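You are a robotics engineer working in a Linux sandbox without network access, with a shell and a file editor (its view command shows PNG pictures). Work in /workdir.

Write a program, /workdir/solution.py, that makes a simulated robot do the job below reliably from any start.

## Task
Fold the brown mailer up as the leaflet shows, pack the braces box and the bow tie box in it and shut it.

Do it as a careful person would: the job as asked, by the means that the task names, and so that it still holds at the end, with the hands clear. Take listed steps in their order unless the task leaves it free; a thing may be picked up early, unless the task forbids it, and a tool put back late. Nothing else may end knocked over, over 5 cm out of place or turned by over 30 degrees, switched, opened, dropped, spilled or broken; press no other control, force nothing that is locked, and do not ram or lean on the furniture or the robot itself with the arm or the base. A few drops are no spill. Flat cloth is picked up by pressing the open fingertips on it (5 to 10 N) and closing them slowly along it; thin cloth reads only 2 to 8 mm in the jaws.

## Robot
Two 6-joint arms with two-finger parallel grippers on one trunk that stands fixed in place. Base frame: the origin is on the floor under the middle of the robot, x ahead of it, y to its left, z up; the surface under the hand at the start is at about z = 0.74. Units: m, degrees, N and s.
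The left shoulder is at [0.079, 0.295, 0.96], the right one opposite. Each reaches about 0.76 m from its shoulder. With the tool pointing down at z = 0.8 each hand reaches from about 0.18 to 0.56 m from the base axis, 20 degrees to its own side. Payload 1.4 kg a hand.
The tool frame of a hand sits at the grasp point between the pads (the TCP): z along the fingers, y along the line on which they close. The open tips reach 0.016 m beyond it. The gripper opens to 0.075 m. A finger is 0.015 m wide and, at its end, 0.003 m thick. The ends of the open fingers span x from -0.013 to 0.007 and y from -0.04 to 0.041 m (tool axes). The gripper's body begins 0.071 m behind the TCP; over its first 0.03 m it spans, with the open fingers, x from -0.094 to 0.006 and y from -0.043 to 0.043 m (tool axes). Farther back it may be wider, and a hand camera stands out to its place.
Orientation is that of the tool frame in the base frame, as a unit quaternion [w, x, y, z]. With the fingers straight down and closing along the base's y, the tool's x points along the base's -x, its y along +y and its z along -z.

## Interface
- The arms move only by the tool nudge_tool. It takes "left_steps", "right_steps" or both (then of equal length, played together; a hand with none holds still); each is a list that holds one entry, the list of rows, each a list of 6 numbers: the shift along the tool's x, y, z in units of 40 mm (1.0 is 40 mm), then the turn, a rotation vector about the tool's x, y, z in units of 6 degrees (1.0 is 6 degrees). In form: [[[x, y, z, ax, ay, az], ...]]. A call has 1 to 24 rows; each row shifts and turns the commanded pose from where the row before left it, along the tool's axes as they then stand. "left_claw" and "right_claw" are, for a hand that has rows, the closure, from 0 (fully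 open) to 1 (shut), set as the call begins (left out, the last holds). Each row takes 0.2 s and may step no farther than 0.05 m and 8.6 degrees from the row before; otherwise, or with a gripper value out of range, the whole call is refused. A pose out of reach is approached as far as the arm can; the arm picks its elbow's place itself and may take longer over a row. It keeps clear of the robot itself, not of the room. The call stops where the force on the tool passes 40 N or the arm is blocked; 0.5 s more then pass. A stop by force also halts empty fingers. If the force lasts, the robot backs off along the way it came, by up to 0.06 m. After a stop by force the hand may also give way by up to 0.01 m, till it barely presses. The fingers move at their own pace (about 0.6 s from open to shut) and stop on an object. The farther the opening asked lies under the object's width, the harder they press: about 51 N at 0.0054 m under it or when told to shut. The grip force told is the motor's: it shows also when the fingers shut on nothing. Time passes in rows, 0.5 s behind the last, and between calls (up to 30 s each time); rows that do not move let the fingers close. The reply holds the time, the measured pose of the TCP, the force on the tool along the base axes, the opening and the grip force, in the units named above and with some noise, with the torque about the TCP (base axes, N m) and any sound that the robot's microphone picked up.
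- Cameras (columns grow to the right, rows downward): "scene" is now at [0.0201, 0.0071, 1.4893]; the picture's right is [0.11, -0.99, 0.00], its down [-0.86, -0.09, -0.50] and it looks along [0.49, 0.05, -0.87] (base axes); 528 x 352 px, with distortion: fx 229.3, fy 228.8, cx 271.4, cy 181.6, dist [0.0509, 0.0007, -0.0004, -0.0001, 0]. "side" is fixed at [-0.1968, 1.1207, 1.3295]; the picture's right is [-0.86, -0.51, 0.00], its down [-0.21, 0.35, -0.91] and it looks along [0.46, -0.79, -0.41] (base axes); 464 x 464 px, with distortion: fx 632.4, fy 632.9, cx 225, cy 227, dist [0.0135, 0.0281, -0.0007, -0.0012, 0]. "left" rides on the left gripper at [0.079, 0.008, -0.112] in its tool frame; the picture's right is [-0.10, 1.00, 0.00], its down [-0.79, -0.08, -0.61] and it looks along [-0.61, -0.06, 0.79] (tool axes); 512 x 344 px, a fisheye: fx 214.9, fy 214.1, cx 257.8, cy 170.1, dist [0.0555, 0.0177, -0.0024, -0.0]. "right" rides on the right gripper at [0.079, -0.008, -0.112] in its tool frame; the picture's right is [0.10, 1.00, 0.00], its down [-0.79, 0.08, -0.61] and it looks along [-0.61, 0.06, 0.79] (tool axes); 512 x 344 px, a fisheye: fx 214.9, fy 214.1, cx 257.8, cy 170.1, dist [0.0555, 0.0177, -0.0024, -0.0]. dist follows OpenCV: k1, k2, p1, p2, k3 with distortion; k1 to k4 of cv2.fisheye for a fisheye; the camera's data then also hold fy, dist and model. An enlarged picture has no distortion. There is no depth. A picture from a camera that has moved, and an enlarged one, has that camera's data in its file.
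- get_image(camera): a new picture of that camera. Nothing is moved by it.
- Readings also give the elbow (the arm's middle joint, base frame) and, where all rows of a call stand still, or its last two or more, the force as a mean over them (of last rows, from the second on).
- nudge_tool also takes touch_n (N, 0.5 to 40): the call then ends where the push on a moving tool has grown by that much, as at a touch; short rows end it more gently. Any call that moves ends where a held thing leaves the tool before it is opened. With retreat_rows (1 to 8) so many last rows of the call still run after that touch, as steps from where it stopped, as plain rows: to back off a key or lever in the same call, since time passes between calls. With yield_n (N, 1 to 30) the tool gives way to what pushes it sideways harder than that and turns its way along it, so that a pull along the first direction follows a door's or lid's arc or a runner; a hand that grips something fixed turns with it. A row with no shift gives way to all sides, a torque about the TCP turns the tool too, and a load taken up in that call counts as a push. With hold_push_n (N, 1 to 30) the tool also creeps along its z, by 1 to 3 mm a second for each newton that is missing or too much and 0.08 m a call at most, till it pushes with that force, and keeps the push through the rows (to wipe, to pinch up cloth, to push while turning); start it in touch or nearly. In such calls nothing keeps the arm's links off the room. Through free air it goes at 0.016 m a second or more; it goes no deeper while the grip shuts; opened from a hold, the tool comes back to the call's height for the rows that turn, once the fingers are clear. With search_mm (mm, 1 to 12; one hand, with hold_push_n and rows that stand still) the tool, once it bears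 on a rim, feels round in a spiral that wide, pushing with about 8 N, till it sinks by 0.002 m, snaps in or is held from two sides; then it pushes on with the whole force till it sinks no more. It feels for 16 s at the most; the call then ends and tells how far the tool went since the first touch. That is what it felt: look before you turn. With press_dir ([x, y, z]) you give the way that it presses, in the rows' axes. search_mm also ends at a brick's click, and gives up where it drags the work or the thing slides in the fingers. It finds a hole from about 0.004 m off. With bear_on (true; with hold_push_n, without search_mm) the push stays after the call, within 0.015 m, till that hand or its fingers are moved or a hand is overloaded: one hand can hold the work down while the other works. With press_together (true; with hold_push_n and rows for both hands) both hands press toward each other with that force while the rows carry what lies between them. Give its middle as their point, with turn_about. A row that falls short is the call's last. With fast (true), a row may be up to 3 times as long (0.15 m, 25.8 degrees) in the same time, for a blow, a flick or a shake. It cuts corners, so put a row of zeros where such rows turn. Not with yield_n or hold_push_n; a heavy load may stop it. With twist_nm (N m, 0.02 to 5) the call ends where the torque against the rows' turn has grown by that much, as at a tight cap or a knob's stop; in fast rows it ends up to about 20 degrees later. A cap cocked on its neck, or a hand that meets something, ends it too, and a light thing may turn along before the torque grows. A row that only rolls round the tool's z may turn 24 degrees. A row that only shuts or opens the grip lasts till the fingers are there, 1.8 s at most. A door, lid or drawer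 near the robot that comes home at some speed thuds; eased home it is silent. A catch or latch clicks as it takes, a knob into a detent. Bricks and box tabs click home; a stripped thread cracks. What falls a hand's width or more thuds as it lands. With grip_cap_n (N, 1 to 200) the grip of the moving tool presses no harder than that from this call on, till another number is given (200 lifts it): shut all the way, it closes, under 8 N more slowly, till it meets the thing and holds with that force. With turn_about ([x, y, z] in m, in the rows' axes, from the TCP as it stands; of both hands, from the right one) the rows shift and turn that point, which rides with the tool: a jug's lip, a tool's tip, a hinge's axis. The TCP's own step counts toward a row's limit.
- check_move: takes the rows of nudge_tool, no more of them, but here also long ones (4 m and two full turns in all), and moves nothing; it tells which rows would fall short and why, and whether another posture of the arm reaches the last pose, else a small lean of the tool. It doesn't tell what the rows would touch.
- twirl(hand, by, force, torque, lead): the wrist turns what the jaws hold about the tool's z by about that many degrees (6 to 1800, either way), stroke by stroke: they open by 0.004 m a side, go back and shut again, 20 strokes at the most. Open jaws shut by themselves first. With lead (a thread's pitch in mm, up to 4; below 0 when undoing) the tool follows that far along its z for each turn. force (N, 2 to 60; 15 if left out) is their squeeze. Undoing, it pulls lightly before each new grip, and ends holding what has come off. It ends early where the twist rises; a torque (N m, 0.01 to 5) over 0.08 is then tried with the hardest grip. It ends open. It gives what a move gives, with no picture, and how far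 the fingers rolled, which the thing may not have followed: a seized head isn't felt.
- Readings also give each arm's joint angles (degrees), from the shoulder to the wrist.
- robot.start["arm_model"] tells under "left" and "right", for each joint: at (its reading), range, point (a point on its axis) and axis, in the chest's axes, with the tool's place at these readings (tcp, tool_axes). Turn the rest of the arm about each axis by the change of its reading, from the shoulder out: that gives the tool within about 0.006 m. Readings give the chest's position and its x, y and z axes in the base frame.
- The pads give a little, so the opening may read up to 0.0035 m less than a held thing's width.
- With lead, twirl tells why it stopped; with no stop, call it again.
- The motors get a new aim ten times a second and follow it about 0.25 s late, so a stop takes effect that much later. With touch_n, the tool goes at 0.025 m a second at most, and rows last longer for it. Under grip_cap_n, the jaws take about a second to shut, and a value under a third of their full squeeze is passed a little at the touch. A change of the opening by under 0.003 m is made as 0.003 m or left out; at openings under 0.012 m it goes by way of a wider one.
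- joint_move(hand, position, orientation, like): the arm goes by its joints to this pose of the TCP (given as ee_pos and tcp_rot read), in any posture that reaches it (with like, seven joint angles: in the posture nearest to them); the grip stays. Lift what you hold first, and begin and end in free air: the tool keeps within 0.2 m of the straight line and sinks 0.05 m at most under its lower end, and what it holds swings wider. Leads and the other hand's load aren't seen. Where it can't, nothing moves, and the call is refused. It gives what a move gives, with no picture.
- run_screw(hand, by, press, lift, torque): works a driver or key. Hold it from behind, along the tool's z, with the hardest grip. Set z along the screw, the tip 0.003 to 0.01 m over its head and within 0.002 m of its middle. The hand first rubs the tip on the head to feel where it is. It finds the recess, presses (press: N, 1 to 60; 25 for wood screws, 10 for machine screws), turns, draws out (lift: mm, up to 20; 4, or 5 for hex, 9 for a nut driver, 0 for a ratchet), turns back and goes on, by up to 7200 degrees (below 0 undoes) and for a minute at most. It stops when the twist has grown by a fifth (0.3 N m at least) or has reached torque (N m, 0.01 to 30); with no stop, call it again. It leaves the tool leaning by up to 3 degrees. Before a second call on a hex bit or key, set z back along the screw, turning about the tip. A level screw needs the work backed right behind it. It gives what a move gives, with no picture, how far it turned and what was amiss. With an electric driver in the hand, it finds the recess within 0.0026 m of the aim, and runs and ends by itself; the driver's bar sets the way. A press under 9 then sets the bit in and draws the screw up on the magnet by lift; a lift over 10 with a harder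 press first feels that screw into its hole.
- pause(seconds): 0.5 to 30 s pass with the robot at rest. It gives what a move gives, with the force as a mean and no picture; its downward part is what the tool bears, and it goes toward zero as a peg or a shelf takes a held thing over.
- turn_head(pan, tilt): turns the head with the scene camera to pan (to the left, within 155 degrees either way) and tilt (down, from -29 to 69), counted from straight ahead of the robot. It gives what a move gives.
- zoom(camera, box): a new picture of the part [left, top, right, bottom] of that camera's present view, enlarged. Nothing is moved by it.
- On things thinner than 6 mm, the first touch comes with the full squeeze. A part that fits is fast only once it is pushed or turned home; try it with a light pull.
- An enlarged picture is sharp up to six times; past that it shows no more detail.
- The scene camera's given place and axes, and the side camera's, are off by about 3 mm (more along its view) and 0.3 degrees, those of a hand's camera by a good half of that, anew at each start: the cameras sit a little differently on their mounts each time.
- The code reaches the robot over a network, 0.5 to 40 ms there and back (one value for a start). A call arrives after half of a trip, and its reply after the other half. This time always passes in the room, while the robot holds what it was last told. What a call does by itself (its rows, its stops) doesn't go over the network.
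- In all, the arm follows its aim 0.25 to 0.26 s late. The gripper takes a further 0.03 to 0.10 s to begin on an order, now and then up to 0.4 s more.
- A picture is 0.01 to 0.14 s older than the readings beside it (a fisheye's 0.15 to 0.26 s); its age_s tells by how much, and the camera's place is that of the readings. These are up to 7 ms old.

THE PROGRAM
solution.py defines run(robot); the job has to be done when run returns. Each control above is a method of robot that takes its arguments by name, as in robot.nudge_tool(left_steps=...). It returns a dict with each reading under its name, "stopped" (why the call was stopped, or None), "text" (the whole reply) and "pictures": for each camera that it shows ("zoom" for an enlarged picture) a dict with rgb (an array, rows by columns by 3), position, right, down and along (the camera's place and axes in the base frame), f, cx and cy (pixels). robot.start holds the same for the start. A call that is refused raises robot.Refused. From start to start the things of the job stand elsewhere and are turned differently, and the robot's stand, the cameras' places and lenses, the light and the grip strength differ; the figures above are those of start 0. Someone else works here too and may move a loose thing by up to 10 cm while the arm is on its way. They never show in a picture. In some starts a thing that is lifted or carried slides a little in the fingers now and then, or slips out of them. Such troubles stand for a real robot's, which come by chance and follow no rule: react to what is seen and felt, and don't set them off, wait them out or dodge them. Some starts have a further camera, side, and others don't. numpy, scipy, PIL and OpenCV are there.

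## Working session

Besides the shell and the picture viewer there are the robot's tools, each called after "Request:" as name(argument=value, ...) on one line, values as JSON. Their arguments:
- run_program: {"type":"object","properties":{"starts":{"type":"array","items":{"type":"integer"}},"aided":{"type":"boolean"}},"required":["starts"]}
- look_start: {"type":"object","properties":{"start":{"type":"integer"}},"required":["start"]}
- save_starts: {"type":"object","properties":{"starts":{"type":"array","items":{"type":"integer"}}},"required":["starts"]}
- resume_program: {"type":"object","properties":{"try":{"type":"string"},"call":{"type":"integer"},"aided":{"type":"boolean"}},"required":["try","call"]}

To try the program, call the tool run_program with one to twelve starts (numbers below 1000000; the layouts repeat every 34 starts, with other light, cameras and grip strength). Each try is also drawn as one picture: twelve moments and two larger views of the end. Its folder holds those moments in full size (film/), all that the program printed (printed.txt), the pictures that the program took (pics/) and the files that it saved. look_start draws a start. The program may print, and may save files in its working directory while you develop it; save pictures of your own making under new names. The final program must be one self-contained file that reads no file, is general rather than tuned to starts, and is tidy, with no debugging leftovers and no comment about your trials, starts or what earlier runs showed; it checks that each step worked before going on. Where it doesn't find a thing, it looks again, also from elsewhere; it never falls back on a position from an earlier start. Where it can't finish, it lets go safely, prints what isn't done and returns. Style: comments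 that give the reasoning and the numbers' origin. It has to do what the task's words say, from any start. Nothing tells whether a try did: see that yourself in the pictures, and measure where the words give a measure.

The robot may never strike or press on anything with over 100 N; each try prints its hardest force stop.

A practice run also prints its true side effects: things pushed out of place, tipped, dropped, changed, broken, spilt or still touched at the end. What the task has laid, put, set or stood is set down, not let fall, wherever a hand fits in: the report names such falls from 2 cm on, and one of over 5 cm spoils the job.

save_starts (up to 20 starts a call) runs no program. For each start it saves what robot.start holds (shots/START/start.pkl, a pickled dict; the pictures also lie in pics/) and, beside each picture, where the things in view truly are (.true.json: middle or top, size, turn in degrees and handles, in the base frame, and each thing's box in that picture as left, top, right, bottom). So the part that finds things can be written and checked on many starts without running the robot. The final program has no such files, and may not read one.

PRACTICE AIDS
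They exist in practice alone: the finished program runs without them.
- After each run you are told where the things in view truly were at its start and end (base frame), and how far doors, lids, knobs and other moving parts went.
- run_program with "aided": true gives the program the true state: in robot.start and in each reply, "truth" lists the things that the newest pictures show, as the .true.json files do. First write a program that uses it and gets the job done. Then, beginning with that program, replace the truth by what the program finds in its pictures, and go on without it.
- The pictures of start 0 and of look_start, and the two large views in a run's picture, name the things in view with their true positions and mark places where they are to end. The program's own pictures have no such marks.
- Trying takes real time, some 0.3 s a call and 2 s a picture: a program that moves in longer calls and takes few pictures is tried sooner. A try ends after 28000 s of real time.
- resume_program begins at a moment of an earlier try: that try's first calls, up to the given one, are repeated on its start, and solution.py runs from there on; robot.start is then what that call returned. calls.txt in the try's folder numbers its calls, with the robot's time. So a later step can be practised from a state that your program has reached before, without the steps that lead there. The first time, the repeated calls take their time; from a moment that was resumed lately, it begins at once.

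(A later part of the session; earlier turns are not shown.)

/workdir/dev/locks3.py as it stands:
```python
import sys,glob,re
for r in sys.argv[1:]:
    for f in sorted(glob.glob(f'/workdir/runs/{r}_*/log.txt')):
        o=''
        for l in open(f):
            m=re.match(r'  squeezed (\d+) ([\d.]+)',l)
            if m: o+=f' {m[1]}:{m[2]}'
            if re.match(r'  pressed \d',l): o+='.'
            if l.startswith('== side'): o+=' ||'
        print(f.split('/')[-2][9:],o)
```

Request:
run_program(starts=[41,42,45,46,47,48,49,50], aided=true)

```text
start 41: the program ran to its end; ended at 1004 s after 651 calls; force stops 0; side effects: none; picture: runs/108_start41/film.png
truly, at the start (base frame, m): brown mailer middle [0.461, 0.136, 0.741], turned -14.0 degrees; braces box middle [0.438, -0.329, 0.749], turned -13.0 degrees; brown mailer inside top [0.462, 0.14, 0.743], turned -14.0 degrees; bow tie box middle [0.294, 0.397, 0.749], turned 35.0 degrees; brown mailer left back ear middle [0.37, 0.246, 0.741], turned to 0.0 degrees (shut 90.0, open 0.0); brown mailer left outer wall middle [0.341, 0.165, 0.741], turned to -0.0 degrees (shut 90.0, open 0.0); brown mailer left wall top middle [0.308, 0.173, 0.741], turned to 0.0 degrees (shut 90.0, open 0.0); brown mailer left inner wall middle [0.276, 0.18, 0.741], turned to 0.0 degrees (shut 90.0, open 0.0); brown mailer left front ear middle [0.33, 0.079, 0.741], turned to -0.0 degrees (shut 90.0, open 0.0); brown mailer left lid wing middle [0.4, 0.329, 0.741], turned to 0.0 degrees (shut 90.0, open 0.0); brown mailer back wall middle [0.482, 0.221, 0.741], turned to -0.0 degrees (shut 90.0, open 0.0); brown mailer lid middle [0.502, 0.304, 0.741], turned to -0.0 degrees (shut 90.0, open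 0.0); brown mailer front wall middle [0.441, 0.051, 0.741], turned to 0.0 degrees (shut 90.0, open 0.0); brown mailer tuck flap middle [0.521, 0.383, 0.741], turned to -0.0 degrees (shut 90.0, open 0.0); brown mailer right back ear middle [0.593, 0.192, 0.741], turned to 0.0 degrees (shut 90.0, open 0.0); brown mailer right outer wall middle [0.582, 0.107, 0.741], turned to -0.0 degrees (shut 90.0, open 0.0)
truly, at the end (base frame, m): brown mailer middle [0.38, -0.004, 0.741], turned -90.0 degrees; braces box middle [0.379, -0.005, 0.752], turned 89.0 degrees; brown mailer inside top [0.384, -0.004, 0.743], turned -90.0 degrees; bow tie box middle [0.381, -0.004, 0.77], turned -91.0 degrees; brown mailer left wall top middle [0.38, 0.086, 0.802], turned to 92.7 degrees (shut 90.0, open 0.0); brown mailer right wall top middle [0.379, -0.094, 0.803], turned to 85.3 degrees (shut 90.0, open 0.0); brown mailer left front ear middle [0.348, 0.086, 0.771], turned to 89.5 degrees (shut 90.0, open 0.0); brown mailer left outer wall middle [0.38, 0.09, 0.772], turned to 89.6 degrees (shut 90.0, open 0.0); brown mailer right front ear middle [0.347, -0.094, 0.771], turned to 89.5 degrees (shut 90.0, open 0.0); brown mailer right outer wall middle [0.379, -0.098, 0.772], turned to 89.6 degrees (shut 90.0, open 0.0); brown mailer left inner wall middle [0.38, 0.082, 0.772], turned to 86.6 degrees (shut 90.0, open 0.0); brown mailer right inner wall middle [0.379, -0.09, 0.773], turned to 94.0 degrees (shut 90.0, open 0.0); brown mailer left lid wing middle [0.38, 0.076, 0.778], turned to 94.5 degrees (shut 90.0, open 0.0); brown mailer right lid wing middle [0.38, -0.085, 0.778], turned to 93.0 degrees (shut 90.0, open 0.0); brown mailer left back ear middle [0.411, 0.086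, 0.77], turned to 89.5 degrees (shut 90.0, open 0.0); brown mailer right back ear middle [0.41, -0.094, 0.77], turned to 89.5 degrees (shut 90.0, open 0.0)
truly, parts that move: brown mailer left back ear turns from 90 (shut) to 0 (open) degrees: 0 at the start, -47.7 to 138.3 on the way, 89.5 at the end; brown mailer left outer wall turns from 90 (shut) to 0 (open) degrees: -0 at the start, -0.1 to 90.4 on the way, 89.6 at the end; brown mailer left wall top turns from 90 (shut) to 0 (open) degrees: 0 at the start, 0 to 98.8 on the way, 92.7 at the end; brown mailer left inner wall turns from 90 (shut) to 0 (open) degrees: 0 at the start, -0.1 to 106.1 on the way, 86.6 at the end; brown mailer left front ear turns from 90 (shut) to 0 (open) degrees: -0 at the start, -19.7 to 146.4 on the way, 89.5 at the end; brown mailer left lid wing turns from 90 (shut) to 0 (open) degrees: 0 at the start, 0 to 160 on the way, 94.5 at the end; brown mailer back wall turns from 90 (shut) to 0 (open) degrees: -0 at the start, -0.2 to 153.6 on the way, 91.2 at the end; brown mailer lid turns from 90 (shut) to 0 (open) degrees: -0 at the start, -75.9 to 91.2 on the way, 91.2 at the end

start 42: the program ran to its end; ended at 956 s after 611 calls; force stops 0; side effects: none; picture: runs/108_start42/film.png
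truly, at the start (base frame, m): brown mailer middle [0.46, 0.067, 0.741], turned -107.0 degrees; braces box middle [0.4, -0.363, 0.749], turned -58.0 degrees; brown mailer inside top [0.464, 0.066, 0.743], turned -107.0 degrees; bow tie box middle [0.381, 0.378, 0.749], turned -68.0 degrees; brown mailer front wall middle [0.377, 0.092, 0.741], turned to 0.0 degrees (shut 90.0, open 0.0); brown mailer left front ear middle [0.411, 0.202, 0.741], turned to -0.0 degrees (shut 90.0, open 0.0); brown mailer right front ear middle [0.345, -0.018, 0.741], turned to -0.0 degrees (shut 90.0, open 0.0); brown mailer left outer wall middle [0.496, 0.186, 0.741], turned to -0.0 degrees (shut 90.0, open 0.0); brown mailer left wall top middle [0.506, 0.219, 0.741], turned to 0.0 degrees (shut 90.0, open 0.0); brown mailer right outer wall middle [0.425, -0.051, 0.741], turned to -0.0 degrees (shut 90.0, open 0.0); brown mailer left inner wall middle [0.515, 0.25, 0.741], turned to 0.0 degrees (shut 90.0, open 0.0); brown mailer right wall top middle [0.415, -0.084, 0.741], turned to 0.0 degrees (shut 90.0, open 0.0); brown mailer back wall middle [0.544, 0.042, 0.741], turned to -0.0 degrees (shut 90.0, open 0.0); brown mailer left back ear middle [0.575, 0.153, 0.741], turned to 0.0 degrees (shut 90.0, open 0.0); brown mailer right inner wall middle [0.406, -0.116, 0.741], turned to 0.0 degrees (shut 90.0, open 0.0); brown mailer right back ear middle [0.51, -0.067, 0.741], turned to 0.0 degrees (shut 90.0, open 0.0)
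truly, at the end (base frame, m): brown mailer middle [0.383, 0.008, 0.741], turned -91.0 degrees; braces box middle [0.383, 0.01, 0.752], turned 90.0 degrees; brown mailer inside top [0.387, 0.008, 0.743], turned -91.0 degrees; bow tie box middle [0.383, 0.005, 0.77], turned 89.0 degrees; brown mailer left wall top middle [0.385, 0.098, 0.803], turned to 84.3 degrees (shut 90.0, open 0.0); brown mailer right wall top middle [0.382, -0.083, 0.803], turned to 82.5 degrees (shut 90.0, open 0.0); brown mailer left front ear middle [0.353, 0.098, 0.771], turned to 89.5 degrees (shut 90.0, open 0.0); brown mailer left outer wall middle [0.385, 0.101, 0.772], turned to 89.6 degrees (shut 90.0, open 0.0); brown mailer left inner wall middle [0.385, 0.094, 0.773], turned to 95.0 degrees (shut 90.0, open 0.0); brown mailer left lid wing middle [0.385, 0.088, 0.778], turned to 93.6 degrees (shut 90.0, open 0.0); brown mailer right front ear middle [0.35, -0.082, 0.771], turned to 89.5 degrees (shut 90.0, open 0.0); brown mailer right outer wall middle [0.382, -0.086, 0.772], turned to 89.6 degrees (shut 90.0, open 0.0); brown mailer left back ear middle [0.416, 0.097, 0.77], turned to 89.5 degrees (shut 90.0, open 0.0); brown mailer right inner wall middle [0.382, -0.079, 0.773], turned to 96.8 degrees (shut 90.0, open 0.0); brown mailer right lid wing middle [0.383, -0.073, 0.778], turned to 93.6 degrees (shut 90.0, open 0.0); brown mailer right back ear middle [0.413, -0.083, 0.77], turned to 89.5 degrees (shut 90.0, open 0.0)
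truly, parts that move: brown mailer front wall turns from 90 (shut) to 0 (open) degrees: 0 at the start, 0 to 146.1 on the way, 89.2 at the end; brown mailer left front ear turns from 90 (shut) to 0 (open) degrees: -0 at the start, -19 to 145.6 on the way, 89.5 at the end; brown mailer right front ear turns from 90 (shut) to 0 (open) degrees: -0 at the start, -26.7 to 148 on the way, 89.5 at the end; brown mailer left outer wall turns from 90 (shut) to 0 (open) degrees: -0 at the start, -0 to 90.4 on the way, 89.6 at the end; brown mailer left wall top turns from 90 (shut) to 0 (open) degrees: 0 at the start, 0 to 98.4 on the way, 84.3 at the end; brown mailer right outer wall turns from 90 (shut) to 0 (open) degrees: -0 at the start, -0.2 to 90.4 on the way, 89.6 at the end; brown mailer left inner wall turns from 90 (shut) to 0 (open) degrees: 0 at the start, 0 to 109.9 on the way, 95 at the end; brown mailer right wall top turns from 90 (shut) to 0 (open) degrees: 0 at the start, -0.1 to 97.9 on the way, 82.5 at the end

start 45: the program ran to its end; ended at 1006 s after 660 calls; force stops 1, the hardest at 40 N; side effects: none; picture: runs/108_start45/film.png
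truly, at the start (base frame, m): brown mailer middle [0.467, 0.075, 0.741], turned -153.0 degrees; braces box middle [0.446, -0.346, 0.749], turned -72.0 degrees; brown mailer inside top [0.469, 0.071, 0.743], turned -153.0 degrees; bow tie box middle [0.563, 0.376, 0.749], turned 107.0 degrees; brown mailer right back ear middle [0.403, -0.053, 0.741], turned to 0.0 degrees (shut 90.0, open 0.0); brown mailer right inner wall middle [0.296, -0.01, 0.741], turned to -0.0 degrees (shut 90.0, open 0.0); brown mailer right wall top middle [0.326, 0.005, 0.741], turned to -0.0 degrees (shut 90.0, open 0.0); brown mailer right lid wing middle [0.451, -0.127, 0.741], turned to 0.0 degrees (shut 90.0, open 0.0); brown mailer right outer wall middle [0.356, 0.02, 0.741], turned to -0.0 degrees (shut 90.0, open 0.0); brown mailer right front ear middle [0.326, 0.1, 0.741], turned to -0.0 degrees (shut 90.0, open 0.0); brown mailer front wall middle [0.429, 0.153, 0.741], turned to 0.0 degrees (shut 90.0, open 0.0); brown mailer back wall middle [0.506, -0.003, 0.741], turned to -0.0 degrees (shut 90.0, open 0.0); brown mailer lid middle [0.544, -0.079, 0.741], turned to -0.0 degrees (shut 90.0, open 0.0); brown mailer tuck flap middle [0.581, -0.152, 0.741], turned to -0.0 degrees (shut 90.0, open 0.0); brown mailer left front ear middle [0.532, 0.203, 0.741], turned to -0.0 degrees (shut 90.0, open 0.0); brown mailer left outer wall middle [0.578, 0.13, 0.741], turned to -0.0 degrees (shut 90.0, open 0.0)
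truly, at the end (base frame, m): brown mailer middle [0.378, -0.001, 0.741], turned -92.0 degrees; braces box middle [0.374, -0.001, 0.752], turned 88.0 degrees; brown mailer inside top [0.382, -0.001, 0.743], turned -92.0 degrees; bow tie box middle [0.375, 0.004, 0.77], turned 88.0 degrees; brown mailer right wall top middle [0.374, -0.091, 0.803], turned to 87.5 degrees (shut 90.0, open 0.0); brown mailer left wall top middle [0.381, 0.089, 0.803], turned to 87.3 degrees (shut 90.0, open 0.0); brown mailer right outer wall middle [0.374, -0.095, 0.772], turned to 89.5 degrees (shut 90.0, open 0.0); brown mailer right front ear middle [0.343, -0.09, 0.771], turned to 89.5 degrees (shut 90.0, open 0.0); brown mailer right inner wall middle [0.375, -0.087, 0.773], turned to 91.8 degrees (shut 90.0, open 0.0); brown mailer left front ear middle [0.349, 0.09, 0.771], turned to 89.5 degrees (shut 90.0, open 0.0); brown mailer right lid wing middle [0.375, -0.082, 0.778], turned to 93.5 degrees (shut 90.0, open 0.0); brown mailer left outer wall middle [0.381, 0.092, 0.772], turned to 89.6 degrees (shut 90.0, open 0.0); brown mailer right back ear middle [0.405, -0.092, 0.77], turned to 89.5 degrees (shut 90.0, open 0.0); brown mailer left inner wall middle [0.381, 0.085, 0.773], turned to 92.0 degrees (shut 90.0, open 0.0); brown mailer left lid wing middle [0.381, 0.081, 0.778], turned to 89.0 degrees (shut 90.0, open 0.0); brown mailer left back ear middle [0.412, 0.088, 0.77], turned to 89.5 degrees (shut 90.0, open 0.0)
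truly, parts that move: brown mailer right back ear turns from 90 (shut) to 0 (open) degrees: 0 at the start, -49.7 to 135.7 on the way, 89.5 at the end; brown mailer right inner wall turns from 90 (shut) to 0 (open) degrees: -0 at the start, -2.4 to 110 on the way, 91.8 at the end; brown mailer right wall top turns from 90 (shut) to 0 (open) degrees: -0 at the start, -0.2 to 96.2 on the way, 87.5 at the end; brown mailer right lid wing turns from 90 (shut) to 0 (open) degrees: 0 at the start, 0 to 158.3 on the way, 93.5 at the end; brown mailer right outer wall turns from 90 (shut) to 0 (open) degrees: -0 at the start, -0.2 to 90.4 on the way, 89.5 at the end; brown mailer right front ear turns from 90 (shut) to 0 (open) degrees: -0 at the start, -27 to 151.4 on the way, 89.5 at the end; brown mailer front wall turns from 90 (shut) to 0 (open) degrees: 0 at the start, 0 to 146.1 on the way, 89.2 at the end; brown mailer back wall turns from 90 (shut) to 0 (open) degrees: -0 at the start, -0.3 to 153.5 on the way, 91.2 at the end

start 46: the program ran to its end; ended at 920 s after 593 calls; force stops 0; side effects: none; picture: runs/108_start46/film.png
truly, at the start (base frame, m): brown mailer middle [0.405, 0.04, 0.741], turned -155.0 degrees; braces box middle [0.371, -0.371, 0.749], turned 172.0 degrees; brown mailer inside top [0.406, 0.036, 0.743], turned -155.0 degrees; bow tie box middle [0.373, 0.372, 0.749], turned 50.0 degrees; brown mailer right back ear middle [0.336, -0.086, 0.741], turned to 0.0 degrees (shut 90.0, open 0.0); brown mailer front wall middle [0.369, 0.119, 0.741], turned to 0.0 degrees (shut 90.0, open 0.0); brown mailer right lid wing middle [0.382, -0.161, 0.741], turned to 0.0 degrees (shut 90.0, open 0.0); brown mailer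 right wall top middle [0.261, -0.026, 0.741], turned to 0.0 degrees (shut 90.0, open 0.0); brown mailer right outer wall middle [0.292, -0.012, 0.741], turned to -0.0 degrees (shut 90.0, open 0.0); brown mailer right inner wall middle [0.231, -0.039, 0.741], turned to 0.0 degrees (shut 90.0, open 0.0); brown mailer left front ear middle [0.474, 0.166, 0.741], turned to -0.0 degrees (shut 90.0, open 0.0); brown mailer right front ear middle [0.265, 0.07, 0.741], turned to -0.0 degrees (shut 90.0, open 0.0); brown mailer back wall middle [0.441, -0.039, 0.741], turned to -0.0 degrees (shut 90.0, open 0.0); brown mailer lid middle [0.477, -0.117, 0.741], turned to -0.0 degrees (shut 90.0, open 0.0); brown mailer left outer wall middle [0.518, 0.092, 0.741], turned to -0.0 degrees (shut 90.0, open 0.0); brown mailer left wall top middle [0.548, 0.106, 0.741], turned to 0.0 degrees (shut 90.0, open 0.0)
truly, at the end (base frame, m): brown mailer middle [0.384, -0.006, 0.741], turned -94.0 degrees; braces box middle [0.384, -0.005, 0.752], turned -94.0 degrees; brown mailer inside top [0.388, -0.006, 0.743], turned -94.0 degrees; bow tie box middle [0.383, -0.001, 0.77], turned -94.0 degrees; brown mailer left wall top middle [0.391, 0.084, 0.803], turned to 85.7 degrees (shut 90.0, open 0.0); brown mailer right wall top middle [0.378, -0.095, 0.803], turned to 88.2 degrees (shut 90.0, open 0.0); brown mailer left front ear middle [0.359, 0.087, 0.771], turned to 89.5 degrees (shut 90.0, open 0.0); brown mailer left outer wall middle [0.391, 0.088, 0.772], turned to 89.6 degrees (shut 90.0, open 0.0); brown mailer right front ear middle [0.346, -0.093, 0.771], turned to 89.5 degrees (shut 90.0, open 0.0); brown mailer right outer wall middle [0.378, -0.099, 0.772], turned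 to 89.5 degrees (shut 90.0, open 0.0); brown mailer left inner wall middle [0.391, 0.081, 0.773], turned to 93.7 degrees (shut 90.0, open 0.0); brown mailer left lid wing middle [0.391, 0.075, 0.778], turned to 93.4 degrees (shut 90.0, open 0.0); brown mailer right inner wall middle [0.378, -0.092, 0.773], turned to 91.2 degrees (shut 90.0, open 0.0); brown mailer right lid wing middle [0.379, -0.086, 0.778], turned to 92.9 degrees (shut 90.0, open 0.0); brown mailer right back ear middle [0.409, -0.098, 0.77], turned to 89.5 degrees (shut 90.0, open 0.0); brown mailer left back ear middle [0.422, 0.082, 0.77], turned to 89.5 degrees (shut 90.0, open 0.0)
truly, parts that move: brown mailer right back ear turns from 90 (shut) to 0 (open) degrees: 0 at the start, -50 to 138.4 on the way, 89.5 at the end; brown mailer front wall turns from 90 (shut) to 0 (open) degrees: 0 at the start, 0 to 144.3 on the way, 89.2 at the end; brown mailer right lid wing turns from 90 (shut) to 0 (open) degrees: 0 at the start, 0 to 158 on the way, 92.9 at the end; brown mailer right wall top turns from 90 (shut) to 0 (open) degrees: 0 at the start, 0 to 97.5 on the way, 88.2 at the end; brown mailer right outer wall turns from 90 (shut) to 0 (open) degrees: -0 at the start, -0.2 to 90.4 on the way, 89.5 at the end; brown mailer right inner wall turns from 90 (shut) to 0 (open) degrees: 0 at the start, -1.9 to 113.7 on the way, 91.2 at the end; brown mailer left front ear turns from 90 (shut) to 0 (open) degrees: -0 at the start, -12.9 to 147.5 on the way, 89.5 at the end; brown mailer right front ear turns from 90 (shut) to 0 (open) degrees: -0 at the start, -21.3 to 144.6 on the way, 89.5 at the end

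start 47: the program ran to its end; ended at 980 s after 635 calls; force stops 2, the hardest at 40 N; side effects: none; picture: runs/108_start47/film.png
truly, at the start (base frame, m): brown mailer middle [0.411, 0.033, 0.741], turned -51.0 degrees; braces box middle [0.394, -0.361, 0.749], turned 109.0 degrees; brown mailer inside top [0.414, 0.036, 0.743], turned -51.0 degrees; bow tie box middle [0.447, 0.335, 0.749], turned 75.0 degrees; brown mailer front wall middle [0.343, -0.021, 0.741], turned to 0.0 degrees (shut 90.0, open 0.0); brown mailer right front ear middle [0.416, -0.11, 0.741], turned to -0.0 degrees (shut 90.0, open 0.0); brown mailer left front ear middle [0.272, 0.069, 0.741], turned to -0.0 degrees (shut 90.0, open 0.0); brown mailer right outer wall middle [0.488, -0.064, 0.741], turned to -0.0 degrees (shut 90.0, open 0.0); brown mailer right wall top middle [0.51, -0.09, 0.741], turned to 0.0 degrees (shut 90.0, open 0.0); brown mailer right inner wall middle [0.53, -0.116, 0.741], turned to 0.0 degrees (shut 90.0, open 0.0); brown mailer left outer wall middle [0.333, 0.13, 0.741], turned to -0.0 degrees (shut 90.0, open 0.0); brown mailer back wall middle [0.479, 0.088, 0.741], turned to -0.0 degrees (shut 90.0, open 0.0); brown mailer right back ear middle [0.549, -0.003, 0.741], turned to 0.0 degrees (shut 90.0, open 0.0); brown mailer left wall top middle [0.312, 0.156, 0.741], turned to 0.0 degrees (shut 90.0, open 0.0); brown mailer left inner wall middle [0.291, 0.182, 0.741], turned to 0.0 degrees (shut 90.0, open 0.0); brown mailer left back ear middle [0.406, 0.176, 0.741], turned to 0.0 degrees (shut 90.0, open 0.0)
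truly, at the end (base frame, m): brown mailer middle [0.381, -0.004, 0.741], turned -91.0 degrees; braces box middle [0.381, -0.009, 0.752], turned -91.0 degrees; brown mailer inside top [0.385, -0.004, 0.743], turned -91.0 degrees; bow tie box middle [0.382, 0.001, 0.77], turned -91.0 degrees; brown mailer left wall top middle [0.383, 0.086, 0.803], turned to 89.3 degrees (shut 90.0, open 0.0); brown mailer right wall top middle [0.379, -0.095, 0.803], turned to 88.3 degrees (shut 90.0, open 0.0); brown mailer left front ear middle [0.351, 0.086, 0.771], turned to 89.5 degrees (shut 90.0, open 0.0); brown mailer left outer wall middle [0.383, 0.089, 0.772], turned to 89.5 degrees (shut 90.0, open 0.0); brown mailer right front ear middle [0.347, -0.094, 0.771], turned to 89.5 degrees (shut 90.0, open 0.0); brown mailer right outer wall middle [0.379, -0.098, 0.772], turned to 89.5 degrees (shut 90.0, open 0.0); brown mailer left inner wall middle [0.383, 0.082, 0.773], turned to 90.1 degrees (shut 90.0, open 0.0); brown mailer left lid wing middle [0.383, 0.076, 0.778], turned to 93.7 degrees (shut 90.0, open 0.0); brown mailer right inner wall middle [0.379, -0.091, 0.773], turned to 91.0 degrees (shut 90.0, open 0.0); brown mailer left back ear middle [0.414, 0.085, 0.77], turned to 89.5 degrees (shut 90.0, open 0.0); brown mailer right lid wing middle [0.38, -0.085, 0.778], turned to 93.5 degrees (shut 90.0, open 0.0); brown mailer right back ear middle [0.41, -0.095, 0.77], turned to 89.5 degrees (shut 90.0, open 0.0)
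truly, parts that move: brown mailer front wall turns from 90 (shut) to 0 (open) degrees: 0 at the start, 0 to 145.9 on the way, 89.2 at the end; brown mailer right front ear turns from 90 (shut) to 0 (open) degrees: -0 at the start, -26.2 to 146 on the way, 89.5 at the end; brown mailer left front ear turns from 90 (shut) to 0 (open) degrees: -0 at the start, -18.2 to 145.5 on the way, 89.5 at the end; brown mailer right outer wall turns from 90 (shut) to 0 (open) degrees: -0 at the start, -0.2 to 90.4 on the way, 89.5 at the end; brown mailer right wall top turns from 90 (shut) to 0 (open) degrees: 0 at the start, -0.1 to 98.2 on the way, 88.3 at the end; brown mailer right inner wall turns from 90 (shut) to 0 (open) degrees: 0 at the start, -2 to 111.1 on the way, 91 at the end; brown mailer left outer wall turns from 90 (shut) to 0 (open) degrees: -0 at the start, -0 to 90.4 on the way, 89.5 at the end; brown mailer back wall turns from 90 (shut) to 0 (open) degrees: -0 at the start, -0.3 to 153.6 on the way, 91.2 at the end

start 48: the program ran to its end; ended at 990 s after 650 calls; force stops 1, the hardest at 40 N; side effects: none; picture: runs/108_start48/film.png
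truly, at the start (base frame, m): brown mailer middle [0.467, -0.06, 0.741], turned -78.0 degrees; braces box middle [0.462, -0.351, 0.749], turned 73.0 degrees; brown mailer inside top [0.471, -0.059, 0.743], turned -78.0 degrees; bow tie box middle [0.512, 0.343, 0.749], turned 11.0 degrees; brown mailer right front ear middle [0.408, -0.19, 0.741], turned to -0.0 degrees (shut 90.0, open 0.0); brown mailer front wall middle [0.383, -0.078, 0.741], turned to 0.0 degrees (shut 90.0, open 0.0); brown mailer right outer wall middle [0.493, -0.181, 0.741], turned to -0.0 degrees (shut 90.0, open 0.0); brown mailer right wall top middle [0.5, -0.214, 0.741], turned to 0.0 degrees (shut 90.0, open 0.0); brown mailer right inner wall middle [0.507, -0.247, 0.741], turned to 0.0 degrees (shut 90.0, open 0.0); brown mailer left front ear middle [0.36, 0.035, 0.741], turned to -0.0 degrees (shut 90.0, open 0.0); brown mailer right back ear middle [0.575, -0.154, 0.741], turned to 0.0 degrees (shut 90.0, open 0.0); brown mailer back wall middle [0.553, -0.042, 0.741], turned to -0.0 degrees (shut 90.0, open 0.0); brown mailer left outer wall middle [0.442, 0.062, 0.741], turned to -0.0 degrees (shut 90.0, open 0.0); brown mailer left wall top middle [0.435, 0.095, 0.741], turned to 0.0 degrees (shut 90.0, open 0.0); brown mailer left back ear middle [0.527, 0.07, 0.741], turned to 0.0 degrees (shut 90.0, open 0.0); brown mailer right lid wing middle [0.659, -0.126, 0.741], turned to 0.0 degrees (shut 90.0, open 0.0)
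truly, at the end (base frame, m): brown mailer middle [0.379, -0.002, 0.741], turned -93.0 degrees; brown mailer inside top [0.383, -0.002, 0.743], turned -93.0 degrees; bow tie box middle [0.378, -0.002, 0.77], turned -93.0 degrees; brown mailer right wall top middle [0.375, -0.092, 0.803], turned to 88.1 degrees (shut 90.0, open 0.0); brown mailer left wall top middle [0.383, 0.088, 0.803], turned to 89.9 degrees (shut 90.0, open 0.0); brown mailer right outer wall middle [0.374, -0.096, 0.772], turned to 89.5 degrees (shut 90.0, open 0.0); brown mailer left front ear middle [0.351, 0.089, 0.771], turned to 89.5 degrees (shut 90.0, open 0.0); brown mailer left outer wall middle [0.383, 0.091, 0.772], turned to 89.5 degrees (shut 90.0, open 0.0); brown mailer right inner wall middle [0.375, -0.088, 0.773], turned to 91.3 degrees (shut 90.0, open 0.0); brown mailer right lid wing middle [0.376, -0.083, 0.778], turned to 92.9 degrees (shut 90.0, open 0.0); brown mailer right back ear middle [0.405, -0.094, 0.77], turned to 89.5 degrees (shut 90.0, open 0.0); brown mailer left inner wall middle [0.383, 0.084, 0.773], turned to 89.4 degrees (shut 90.0, open 0.0); brown mailer left lid wing middle [0.383, 0.078, 0.778], turned to 94.2 degrees (shut 90.0, open 0.0); brown mailer left back ear middle [0.414, 0.086, 0.77], turned to 89.5 degrees (shut 90.0, open 0.0)
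truly, parts that move: brown mailer right front ear turns from 90 (shut) to 0 (open) degrees: -0 at the start, -21.7 to 150.4 on the way, 89.5 at the end; brown mailer front wall turns from 90 (shut) to 0 (open) degrees: 0 at the start, 0 to 144.4 on the way, 89.2 at the end; brown mailer right outer wall turns from 90 (shut) to 0 (open) degrees: -0 at the start, -0.2 to 90.4 on the way, 89.5 at the end; brown mailer right wall top turns from 90 (shut) to 0 (open) degrees: 0 at the start, 0 to 97.9 on the way, 88.1 at the end; brown mailer right inner wall turns from 90 (shut) to 0 (open) degrees: 0 at the start, -2.1 to 110.1 on the way, 91.3 at the end; brown mailer left front ear turns from 90 (shut) to 0 (open) degrees: -0 at the start, -13.8 to 147.6 on the way, 89.5 at the end; brown mailer right back ear turns from 90 (shut) to 0 (open) degrees: 0 at the start, -50.2 to 140.3 on the way, 89.5 at the end; brown mailer back wall turns from 90 (shut) to 0 (open) degrees: -0 at the start, -0.2 to 153.7 on the way, 91.2 at the end

start 49: the program ran to its end; ended at 10 s after 16 calls; force stops 0; side effects: none; picture: runs/108_start49/film.png
truly, at the start (base frame, m): brown mailer middle [0.519, -0.137, 0.741], turned 28.0 degrees; braces box middle [0.564, -0.394, 0.749], turned 14.0 degrees; brown mailer inside top [0.517, -0.134, 0.743], turned 28.0 degrees; bow tie box middle [0.505, 0.376, 0.749], turned 108.0 degrees; brown mailer left wall top middle [0.38, -0.211, 0.741], turned to 0.0 degrees (shut 90.0, open 0.0); brown mailer left inner wall middle [0.35, -0.227, 0.741], turned to 0.0 degrees (shut 90.0, open 0.0); brown mailer left outer wall middle [0.409, -0.195, 0.741], turned to -0.0 degrees (shut 90.0, open 0.0); brown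 mailer left back ear middle [0.377, -0.115, 0.741], turned to 0.0 degrees (shut 90.0, open 0.0); brown mailer left lid wing middle [0.346, -0.033, 0.741], turned to 0.0 degrees (shut 90.0, open 0.0); brown mailer left front ear middle [0.458, -0.267, 0.741], turned to -0.0 degrees (shut 90.0, open 0.0); brown mailer back wall middle [0.478, -0.06, 0.741], turned to -0.0 degrees (shut 90.0, open 0.0); brown mailer lid middle [0.438, 0.015, 0.741], turned to -0.0 degrees (shut 90.0, open 0.0); brown mailer front wall middle [0.56, -0.214, 0.741], turned to 0.0 degrees (shut 90.0, open 0.0); brown mailer tuck flap middle [0.4, 0.087, 0.741], turned to -0.0 degrees (shut 90.0, open 0.0); brown mailer right back ear middle [0.58, -0.008, 0.741], turned to 0.0 degrees (shut 90.0, open 0.0); brown mailer right outer wall middle [0.629, -0.079, 0.741], turned to -0.0 degrees (shut 90.0, open 0.0)
truly, at the end (base frame, m): brown mailer middle [0.519, -0.137, 0.741], turned 28.0 degrees; braces box middle [0.564, -0.394, 0.749], turned 14.0 degrees; brown mailer inside top [0.517, -0.134, 0.743], turned 28.0 degrees; bow tie box middle [0.505, 0.376, 0.749], turned 108.0 degrees; brown mailer left inner wall middle [0.35, -0.227, 0.741], turned to 0.0 degrees (shut 90.0, open 0.0); brown mailer left front ear middle [0.458, -0.267, 0.741], turned to -0.0 degrees (shut 90.0, open 0.0); brown mailer left wall top middle [0.38, -0.211, 0.741], turned to 0.0 degrees (shut 90.0, open 0.0); brown mailer left outer wall middle [0.409, -0.195, 0.741], turned to -0.0 degrees (shut 90.0, open 0.0); brown mailer left back ear middle [0.377, -0.115, 0.741], turned to 0.0 degrees (shut 90.0, open 0.0); brown mailer front wall middle [0.56, -0.214, 0.741], turned to 0.0 degrees (shut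 90.0, open 0.0)
truly, parts that move: brown mailer left wall top turns from 90 (shut) to 0 (open) degrees: 0 at the start, 0 to 0 on the way, 0 at the end; brown mailer left inner wall turns from 90 (shut) to 0 (open) degrees: 0 at the start, 0 to 0 on the way, 0 at the end; brown mailer left outer wall turns from 90 (shut) to 0 (open) degrees: -0 at the start, -0 to -0 on the way, -0 at the end; brown mailer left back ear turns from 90 (shut) to 0 (open) degrees: 0 at the start, 0 to 0 on the way, 0 at the end; brown mailer left lid wing turns from 90 (shut) to 0 (open) degrees: 0 at the start, 0 to 0 on the way, 0 at the end; brown mailer left front ear turns from 90 (shut) to 0 (open) degrees: -0 at the start, -0 to -0 on the way, -0 at the end; brown mailer back wall turns from 90 (shut) to 0 (open) degrees: -0 at the start, -0 to -0 on the way, -0 at the end; brown mailer lid turns from 90 (shut) to 0 (open) degrees: -0 at the start, -0 to -0 on the way, -0 at the end

start 50: the program ran to its end; ended at 952 s after 615 calls; force stops 0; side effects: none; picture: runs/108_start50/film.png
truly, at the start (base frame, m): brown mailer middle [0.395, 0.028, 0.741], turned -44.0 degrees; braces box middle [0.38, -0.296, 0.749], turned 103.0 degrees; brown mailer inside top [0.397, 0.031, 0.743], turned -44.0 degrees; bow tie box middle [0.487, 0.408, 0.749], turned 73.0 degrees; brown mailer front wall middle [0.334, -0.034, 0.741], turned to 0.0 degrees (shut 90.0, open 0.0); brown mailer left front ear middle [0.253, 0.047, 0.741], turned to -0.0 degrees (shut 90.0, open 0.0); brown mailer right front ear middle [0.418, -0.113, 0.741], turned to -0.0 degrees (shut 90.0, open 0.0); brown mailer left outer wall middle [0.306, 0.115, 0.741], turned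 to -0.0 degrees (shut 90.0, open 0.0); brown mailer right outer wall middle [0.484, -0.058, 0.741], turned to -0.0 degrees (shut 90.0, open 0.0); brown mailer left wall top middle [0.281, 0.138, 0.741], turned to 0.0 degrees (shut 90.0, open 0.0); brown mailer right wall top middle [0.508, -0.081, 0.741], turned to 0.0 degrees (shut 90.0, open 0.0); brown mailer left inner wall middle [0.257, 0.161, 0.741], turned to 0.0 degrees (shut 90.0, open 0.0); brown mailer back wall middle [0.455, 0.091, 0.741], turned to -0.0 degrees (shut 90.0, open 0.0); brown mailer right inner wall middle [0.532, -0.104, 0.741], turned to 0.0 degrees (shut 90.0, open 0.0); brown mailer left back ear middle [0.372, 0.17, 0.741], turned to 0.0 degrees (shut 90.0, open 0.0); brown mailer right back ear middle [0.537, 0.01, 0.741], turned to 0.0 degrees (shut 90.0, open 0.0)
truly, at the end (base frame, m): brown mailer middle [0.37, -0.001, 0.741], turned -91.0 degrees; braces box middle [0.369, -0.004, 0.752], turned -90.0 degrees; brown mailer inside top [0.374, -0.001, 0.743], turned -91.0 degrees; bow tie box middle [0.373, 0.002, 0.77], turned -91.0 degrees; brown mailer right wall top middle [0.37, -0.091, 0.803], turned to 90.3 degrees (shut 90.0, open 0.0); brown mailer left wall top middle [0.371, 0.09, 0.803], turned to 82.6 degrees (shut 90.0, open 0.0); brown mailer right front ear middle [0.338, -0.09, 0.771], turned to 89.5 degrees (shut 90.0, open 0.0); brown mailer right outer wall middle [0.37, -0.094, 0.772], turned to 89.5 degrees (shut 90.0, open 0.0); brown mailer right inner wall middle [0.37, -0.087, 0.772], turned to 89.0 degrees (shut 90.0, open 0.0); brown mailer left front ear middle [0.339, 0.09, 0.771], turned to 89.5 degrees (shut 90.0, open 0.0); brown mailer right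 lid wing middle [0.37, -0.081, 0.778], turned to 93.6 degrees (shut 90.0, open 0.0); brown mailer left outer wall middle [0.371, 0.093, 0.772], turned to 89.6 degrees (shut 90.0, open 0.0); brown mailer right back ear middle [0.4, -0.091, 0.77], turned to 89.5 degrees (shut 90.0, open 0.0); brown mailer left inner wall middle [0.371, 0.086, 0.773], turned to 96.6 degrees (shut 90.0, open 0.0); brown mailer left lid wing middle [0.372, 0.08, 0.778], turned to 92.9 degrees (shut 90.0, open 0.0); brown mailer left back ear middle [0.402, 0.089, 0.77], turned to 89.5 degrees (shut 90.0, open 0.0)
truly, parts that move: brown mailer front wall turns from 90 (shut) to 0 (open) degrees: 0 at the start, 0 to 146.2 on the way, 89.2 at the end; brown mailer left front ear turns from 90 (shut) to 0 (open) degrees: -0 at the start, -19 to 146 on the way, 89.5 at the end; brown mailer right front ear turns from 90 (shut) to 0 (open) degrees: -0 at the start, -26.9 to 149.8 on the way, 89.5 at the end; brown mailer left outer wall turns from 90 (shut) to 0 (open) degrees: -0 at the start, -0 to 90.4 on the way, 89.6 at the end; brown mailer right outer wall turns from 90 (shut) to 0 (open) degrees: -0 at the start, -0.2 to 90.4 on the way, 89.5 at the end; brown mailer left wall top turns from 90 (shut) to 0 (open) degrees: 0 at the start, 0 to 98.3 on the way, 82.6 at the end; brown mailer right wall top turns from 90 (shut) to 0 (open) degrees: 0 at the start, 0 to 98.1 on the way, 90.3 at the end; brown mailer left inner wall turns from 90 (shut) to 0 (open) degrees: 0 at the start, 0 to 109 on the way, 96.6 at the end
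```

```bash
cd /workdir; W=130 dev/S 108 'TROUBLE|down False'; python3 dev/locks3.py 108; grep -h '  end' runs/108*/log.txt
```

```text
[41] close call 651 t 1004  
[42] close call 611 t 956  
[45] close call 660 t 1006  
[46] close call 593 t 920  
[47] close call 635 t 980  
[48] close call 650 t 990  
[49] survey call 8 t 2 STOPPED calibrate the left hand cannot get a view of the blank ['insist:135', 'calibrate:210'] 
  TROUBLE the left hand cannot get a view of the blank ['calibrate:210']
  TROUBLE the left hand cannot get a view of the blank ['calibrate:210']
[50] close call 615 t 952  
41  20:14.6 30:10.8 12:10.8 30:10.4...... || 20:12.8 30:8.6...... ||
42  20:9.4. || 20:8.7... ||
45  20:8.8...... 30:8.4...... || 20:8.8...... 30:8.4...... ||
46  20:8.7...... || 20:8.8 ||
47  20:8.8..... 30:8.5...... || 20:9.9...... ||
48  20:8.8...... || 20:9.6..... 30:8.8...... ||
49 
50  20:13.3 30:9.4...... || 20:9.4... ||
  end [380,-4,0 y-90 t0] B=91 lid=91 tuck=88 rw=93 lw=94 F=89
  end [383,8,0 y-91 t0] B=91 lid=91 tuck=88 rw=94 lw=94 F=89
  end [378,-1,0 y-92 t0] B=91 lid=91 tuck=88 rw=94 lw=89 F=89
  end [384,-6,0 y-94 t0] B=91 lid=91 tuck=88 rw=93 lw=93 F=89
  end [381,-4,0 y-91 t0] B=91 lid=91 tuck=88 rw=94 lw=94 F=89
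  end [379,-2,0 y-93 t0] B=91 lid=91 tuck=88 rw=93 lw=94 F=89
  end [370,-1,0 y-91 t0] B=91 lid=91 tuck=88 rw=94 lw=93 F=89
```

```bash
cd /workdir; ls; ls dev; wc -l src/*.py; grep -n "def viewpoints" -A60 src/job.py
```

```text
baseline_095.py
dev
geo.py
pics
runs
shots
solution.py
src
src_bak10
src_bak11
src_bak12
src_bak9
start0
v
L
S
TT
__pycache__
a.py
b.py
base.py
body.py
build.py
c.py
c1.py
c2.py
c3.py
c4.py
c5.py
c6.py
cal18.pkl
cal33.pkl
cal6.pkl
d.py
dbg.py
dry.py
drypatch.py
e.py
e1.py
e2.py
e3.py
ev.py
f.py
full_stub.py
g.py
g2.py
g3.py
h.py
harness.py
i.py
k1.py
locks.py
locks2.py
locks3.py
margins.py
mont.py
ov.py
ov2.py
ov3.py
ov4.py
pnp.pkl
reach.py
showd.py
t1.py
t2.py
t3.py
te.py
te2.py
te3.py
te4.py
top.py
trk.py
trk2.py
trk3.py
trk4.py
trk5.py
trk6.py
ts.py
vis.py
  232 src/arm.py
  437 src/fold.py
  112 src/geom.py
  446 src/job.py
   84 src/mailer.py
  216 src/pack.py
  351 src/see.py
 1878 total
180:    def viewpoints(self, arm, count):
181-        """Poses 110 mm over the blank from which the hand's camera sees it, as unlike in their joints as can be."""
182-        found = []
183-        for dx, dy in ((-60, 60), (40, 60), (-60, -40), (40, -40), (0, 0)):
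184-            for yaw in range(-160, 161, 40):
185-                for tilt in ((0, 0, 0), (0, 35, 0), (35, 0, 0), (-35, 0, 0), (0, -25, 0)):
186-                    pose = Pose(self.box.p + (dx, dy * arm.side, 110), rot(yaw * UP) @ DOWN @ rot(tilt))
187-                    eye, sight = pose * (79, 0, -112), pose.R @ (-0.61, 0, 0.79)  # the camera's mount, as given
188-                    spot = eye + sight * (TABLE - eye[2]) / min(sight[2], -0.01)
189-                    aimed = sight[2] < -0.55 and np.linalg.norm(spot - self.box * (0, 30, 0)) < 120
190-                    # The errors are still unknown, so the wrist stays 80 mm from the plate and 8 degrees from its limits.
191-                    if aimed and (pose * (-44, 0, -190))[0] > 240 and arm.ease(pose) > 8:
192-                        found.append((arm.joints_for(pose, arm.first_guess(pose))[0], pose))
193-        if len(found) < count:
194-            raise Stopped(f"the {arm.name} hand cannot get a view of the blank")
195-        spread = np.array([q for q, _ in found]) * (2, 2, 2, 1, 1, 0.5)  # the big joints move the tool most
196-        chosen = [np.linalg.norm(spread - spread.mean(0), axis=1).argmin()]
197-        while len(chosen) < count:
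198-            chosen.append(np.linalg.norm(spread[:, None] - spread[chosen], axis=2).min(1).argmax())
199-        return [found[i][1] for i in sorted(chosen, key=lambda i: found[i][0][5])]
200-
201-    def calibrate(self):
202-        """Measures the arms' errors with the flat blank as the target, and ties the head's camera to them.
203-
204-        Each picture gives 6 numbers, so four of the eight are the least for an arm's 22 unknowns. A series counts
205-        only if the blank lay still throughout.
206-        """
207-        for _ in range(3):
208-            sights, before = [], self.box
209-            for hand, arm in self.arms.items():
210-                for pose in self.viewpoints(arm, 8):
211-                    self.hands.jump(hand, pose)
212-                    sight = self.hand_view(hand)
213-                    if sight.match(self.box):
214-                        sights.append(sight)
215-                self.rest(hand)
216-            self.find_blank()
217-            counts = [sum(sight.arm is arm for sight in sights) for arm in self.arms.values()]
218-            log('  sights', counts)  # DEV
219-            if self.lies_at(before, 4, 1.5) and min(counts) >= 4:
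220-                break
221-        else:
222-            raise Stopped("the hands' cameras did not get a steady view of the blank")
223-        self.series.append((sights, self.box))
224-        box = calibrate(self.arms, self.series)
225-        log('  cal', [len(s) for s, _ in self.series], box.p, box.yaw, T())  # DEV
226-        shift, self.box = box * self.box.inv(), box
227-        self.scene_error, self.goods = shift * self.scene_error, {n: shift * p for n, p in self.goods.items()}
228-        self.rest()
229-
230-    # ---- Sliding things about
231-
232-    def slide(self, strokes):
233-        """Presses each hand's finger ends on the first of its points and draws them through the others.
234-
235-        Card grips the fingers no better than it grips the table (both about 0.45), so it follows them only by
236-        some 70 percent, and pressing harder than 6 N merely jams the leaning tool.
237-        """
238-        def way(hand, point, lift=0, push=(0, 0, 0)):
239-            reach = np.linalg.norm((point - self.arms[hand].points[0])[:2])
240-            lean = np.interp(reach, (510, 620, 650), (25, 45, 50))  # the farther off, the more, to keep the elbow bent
```

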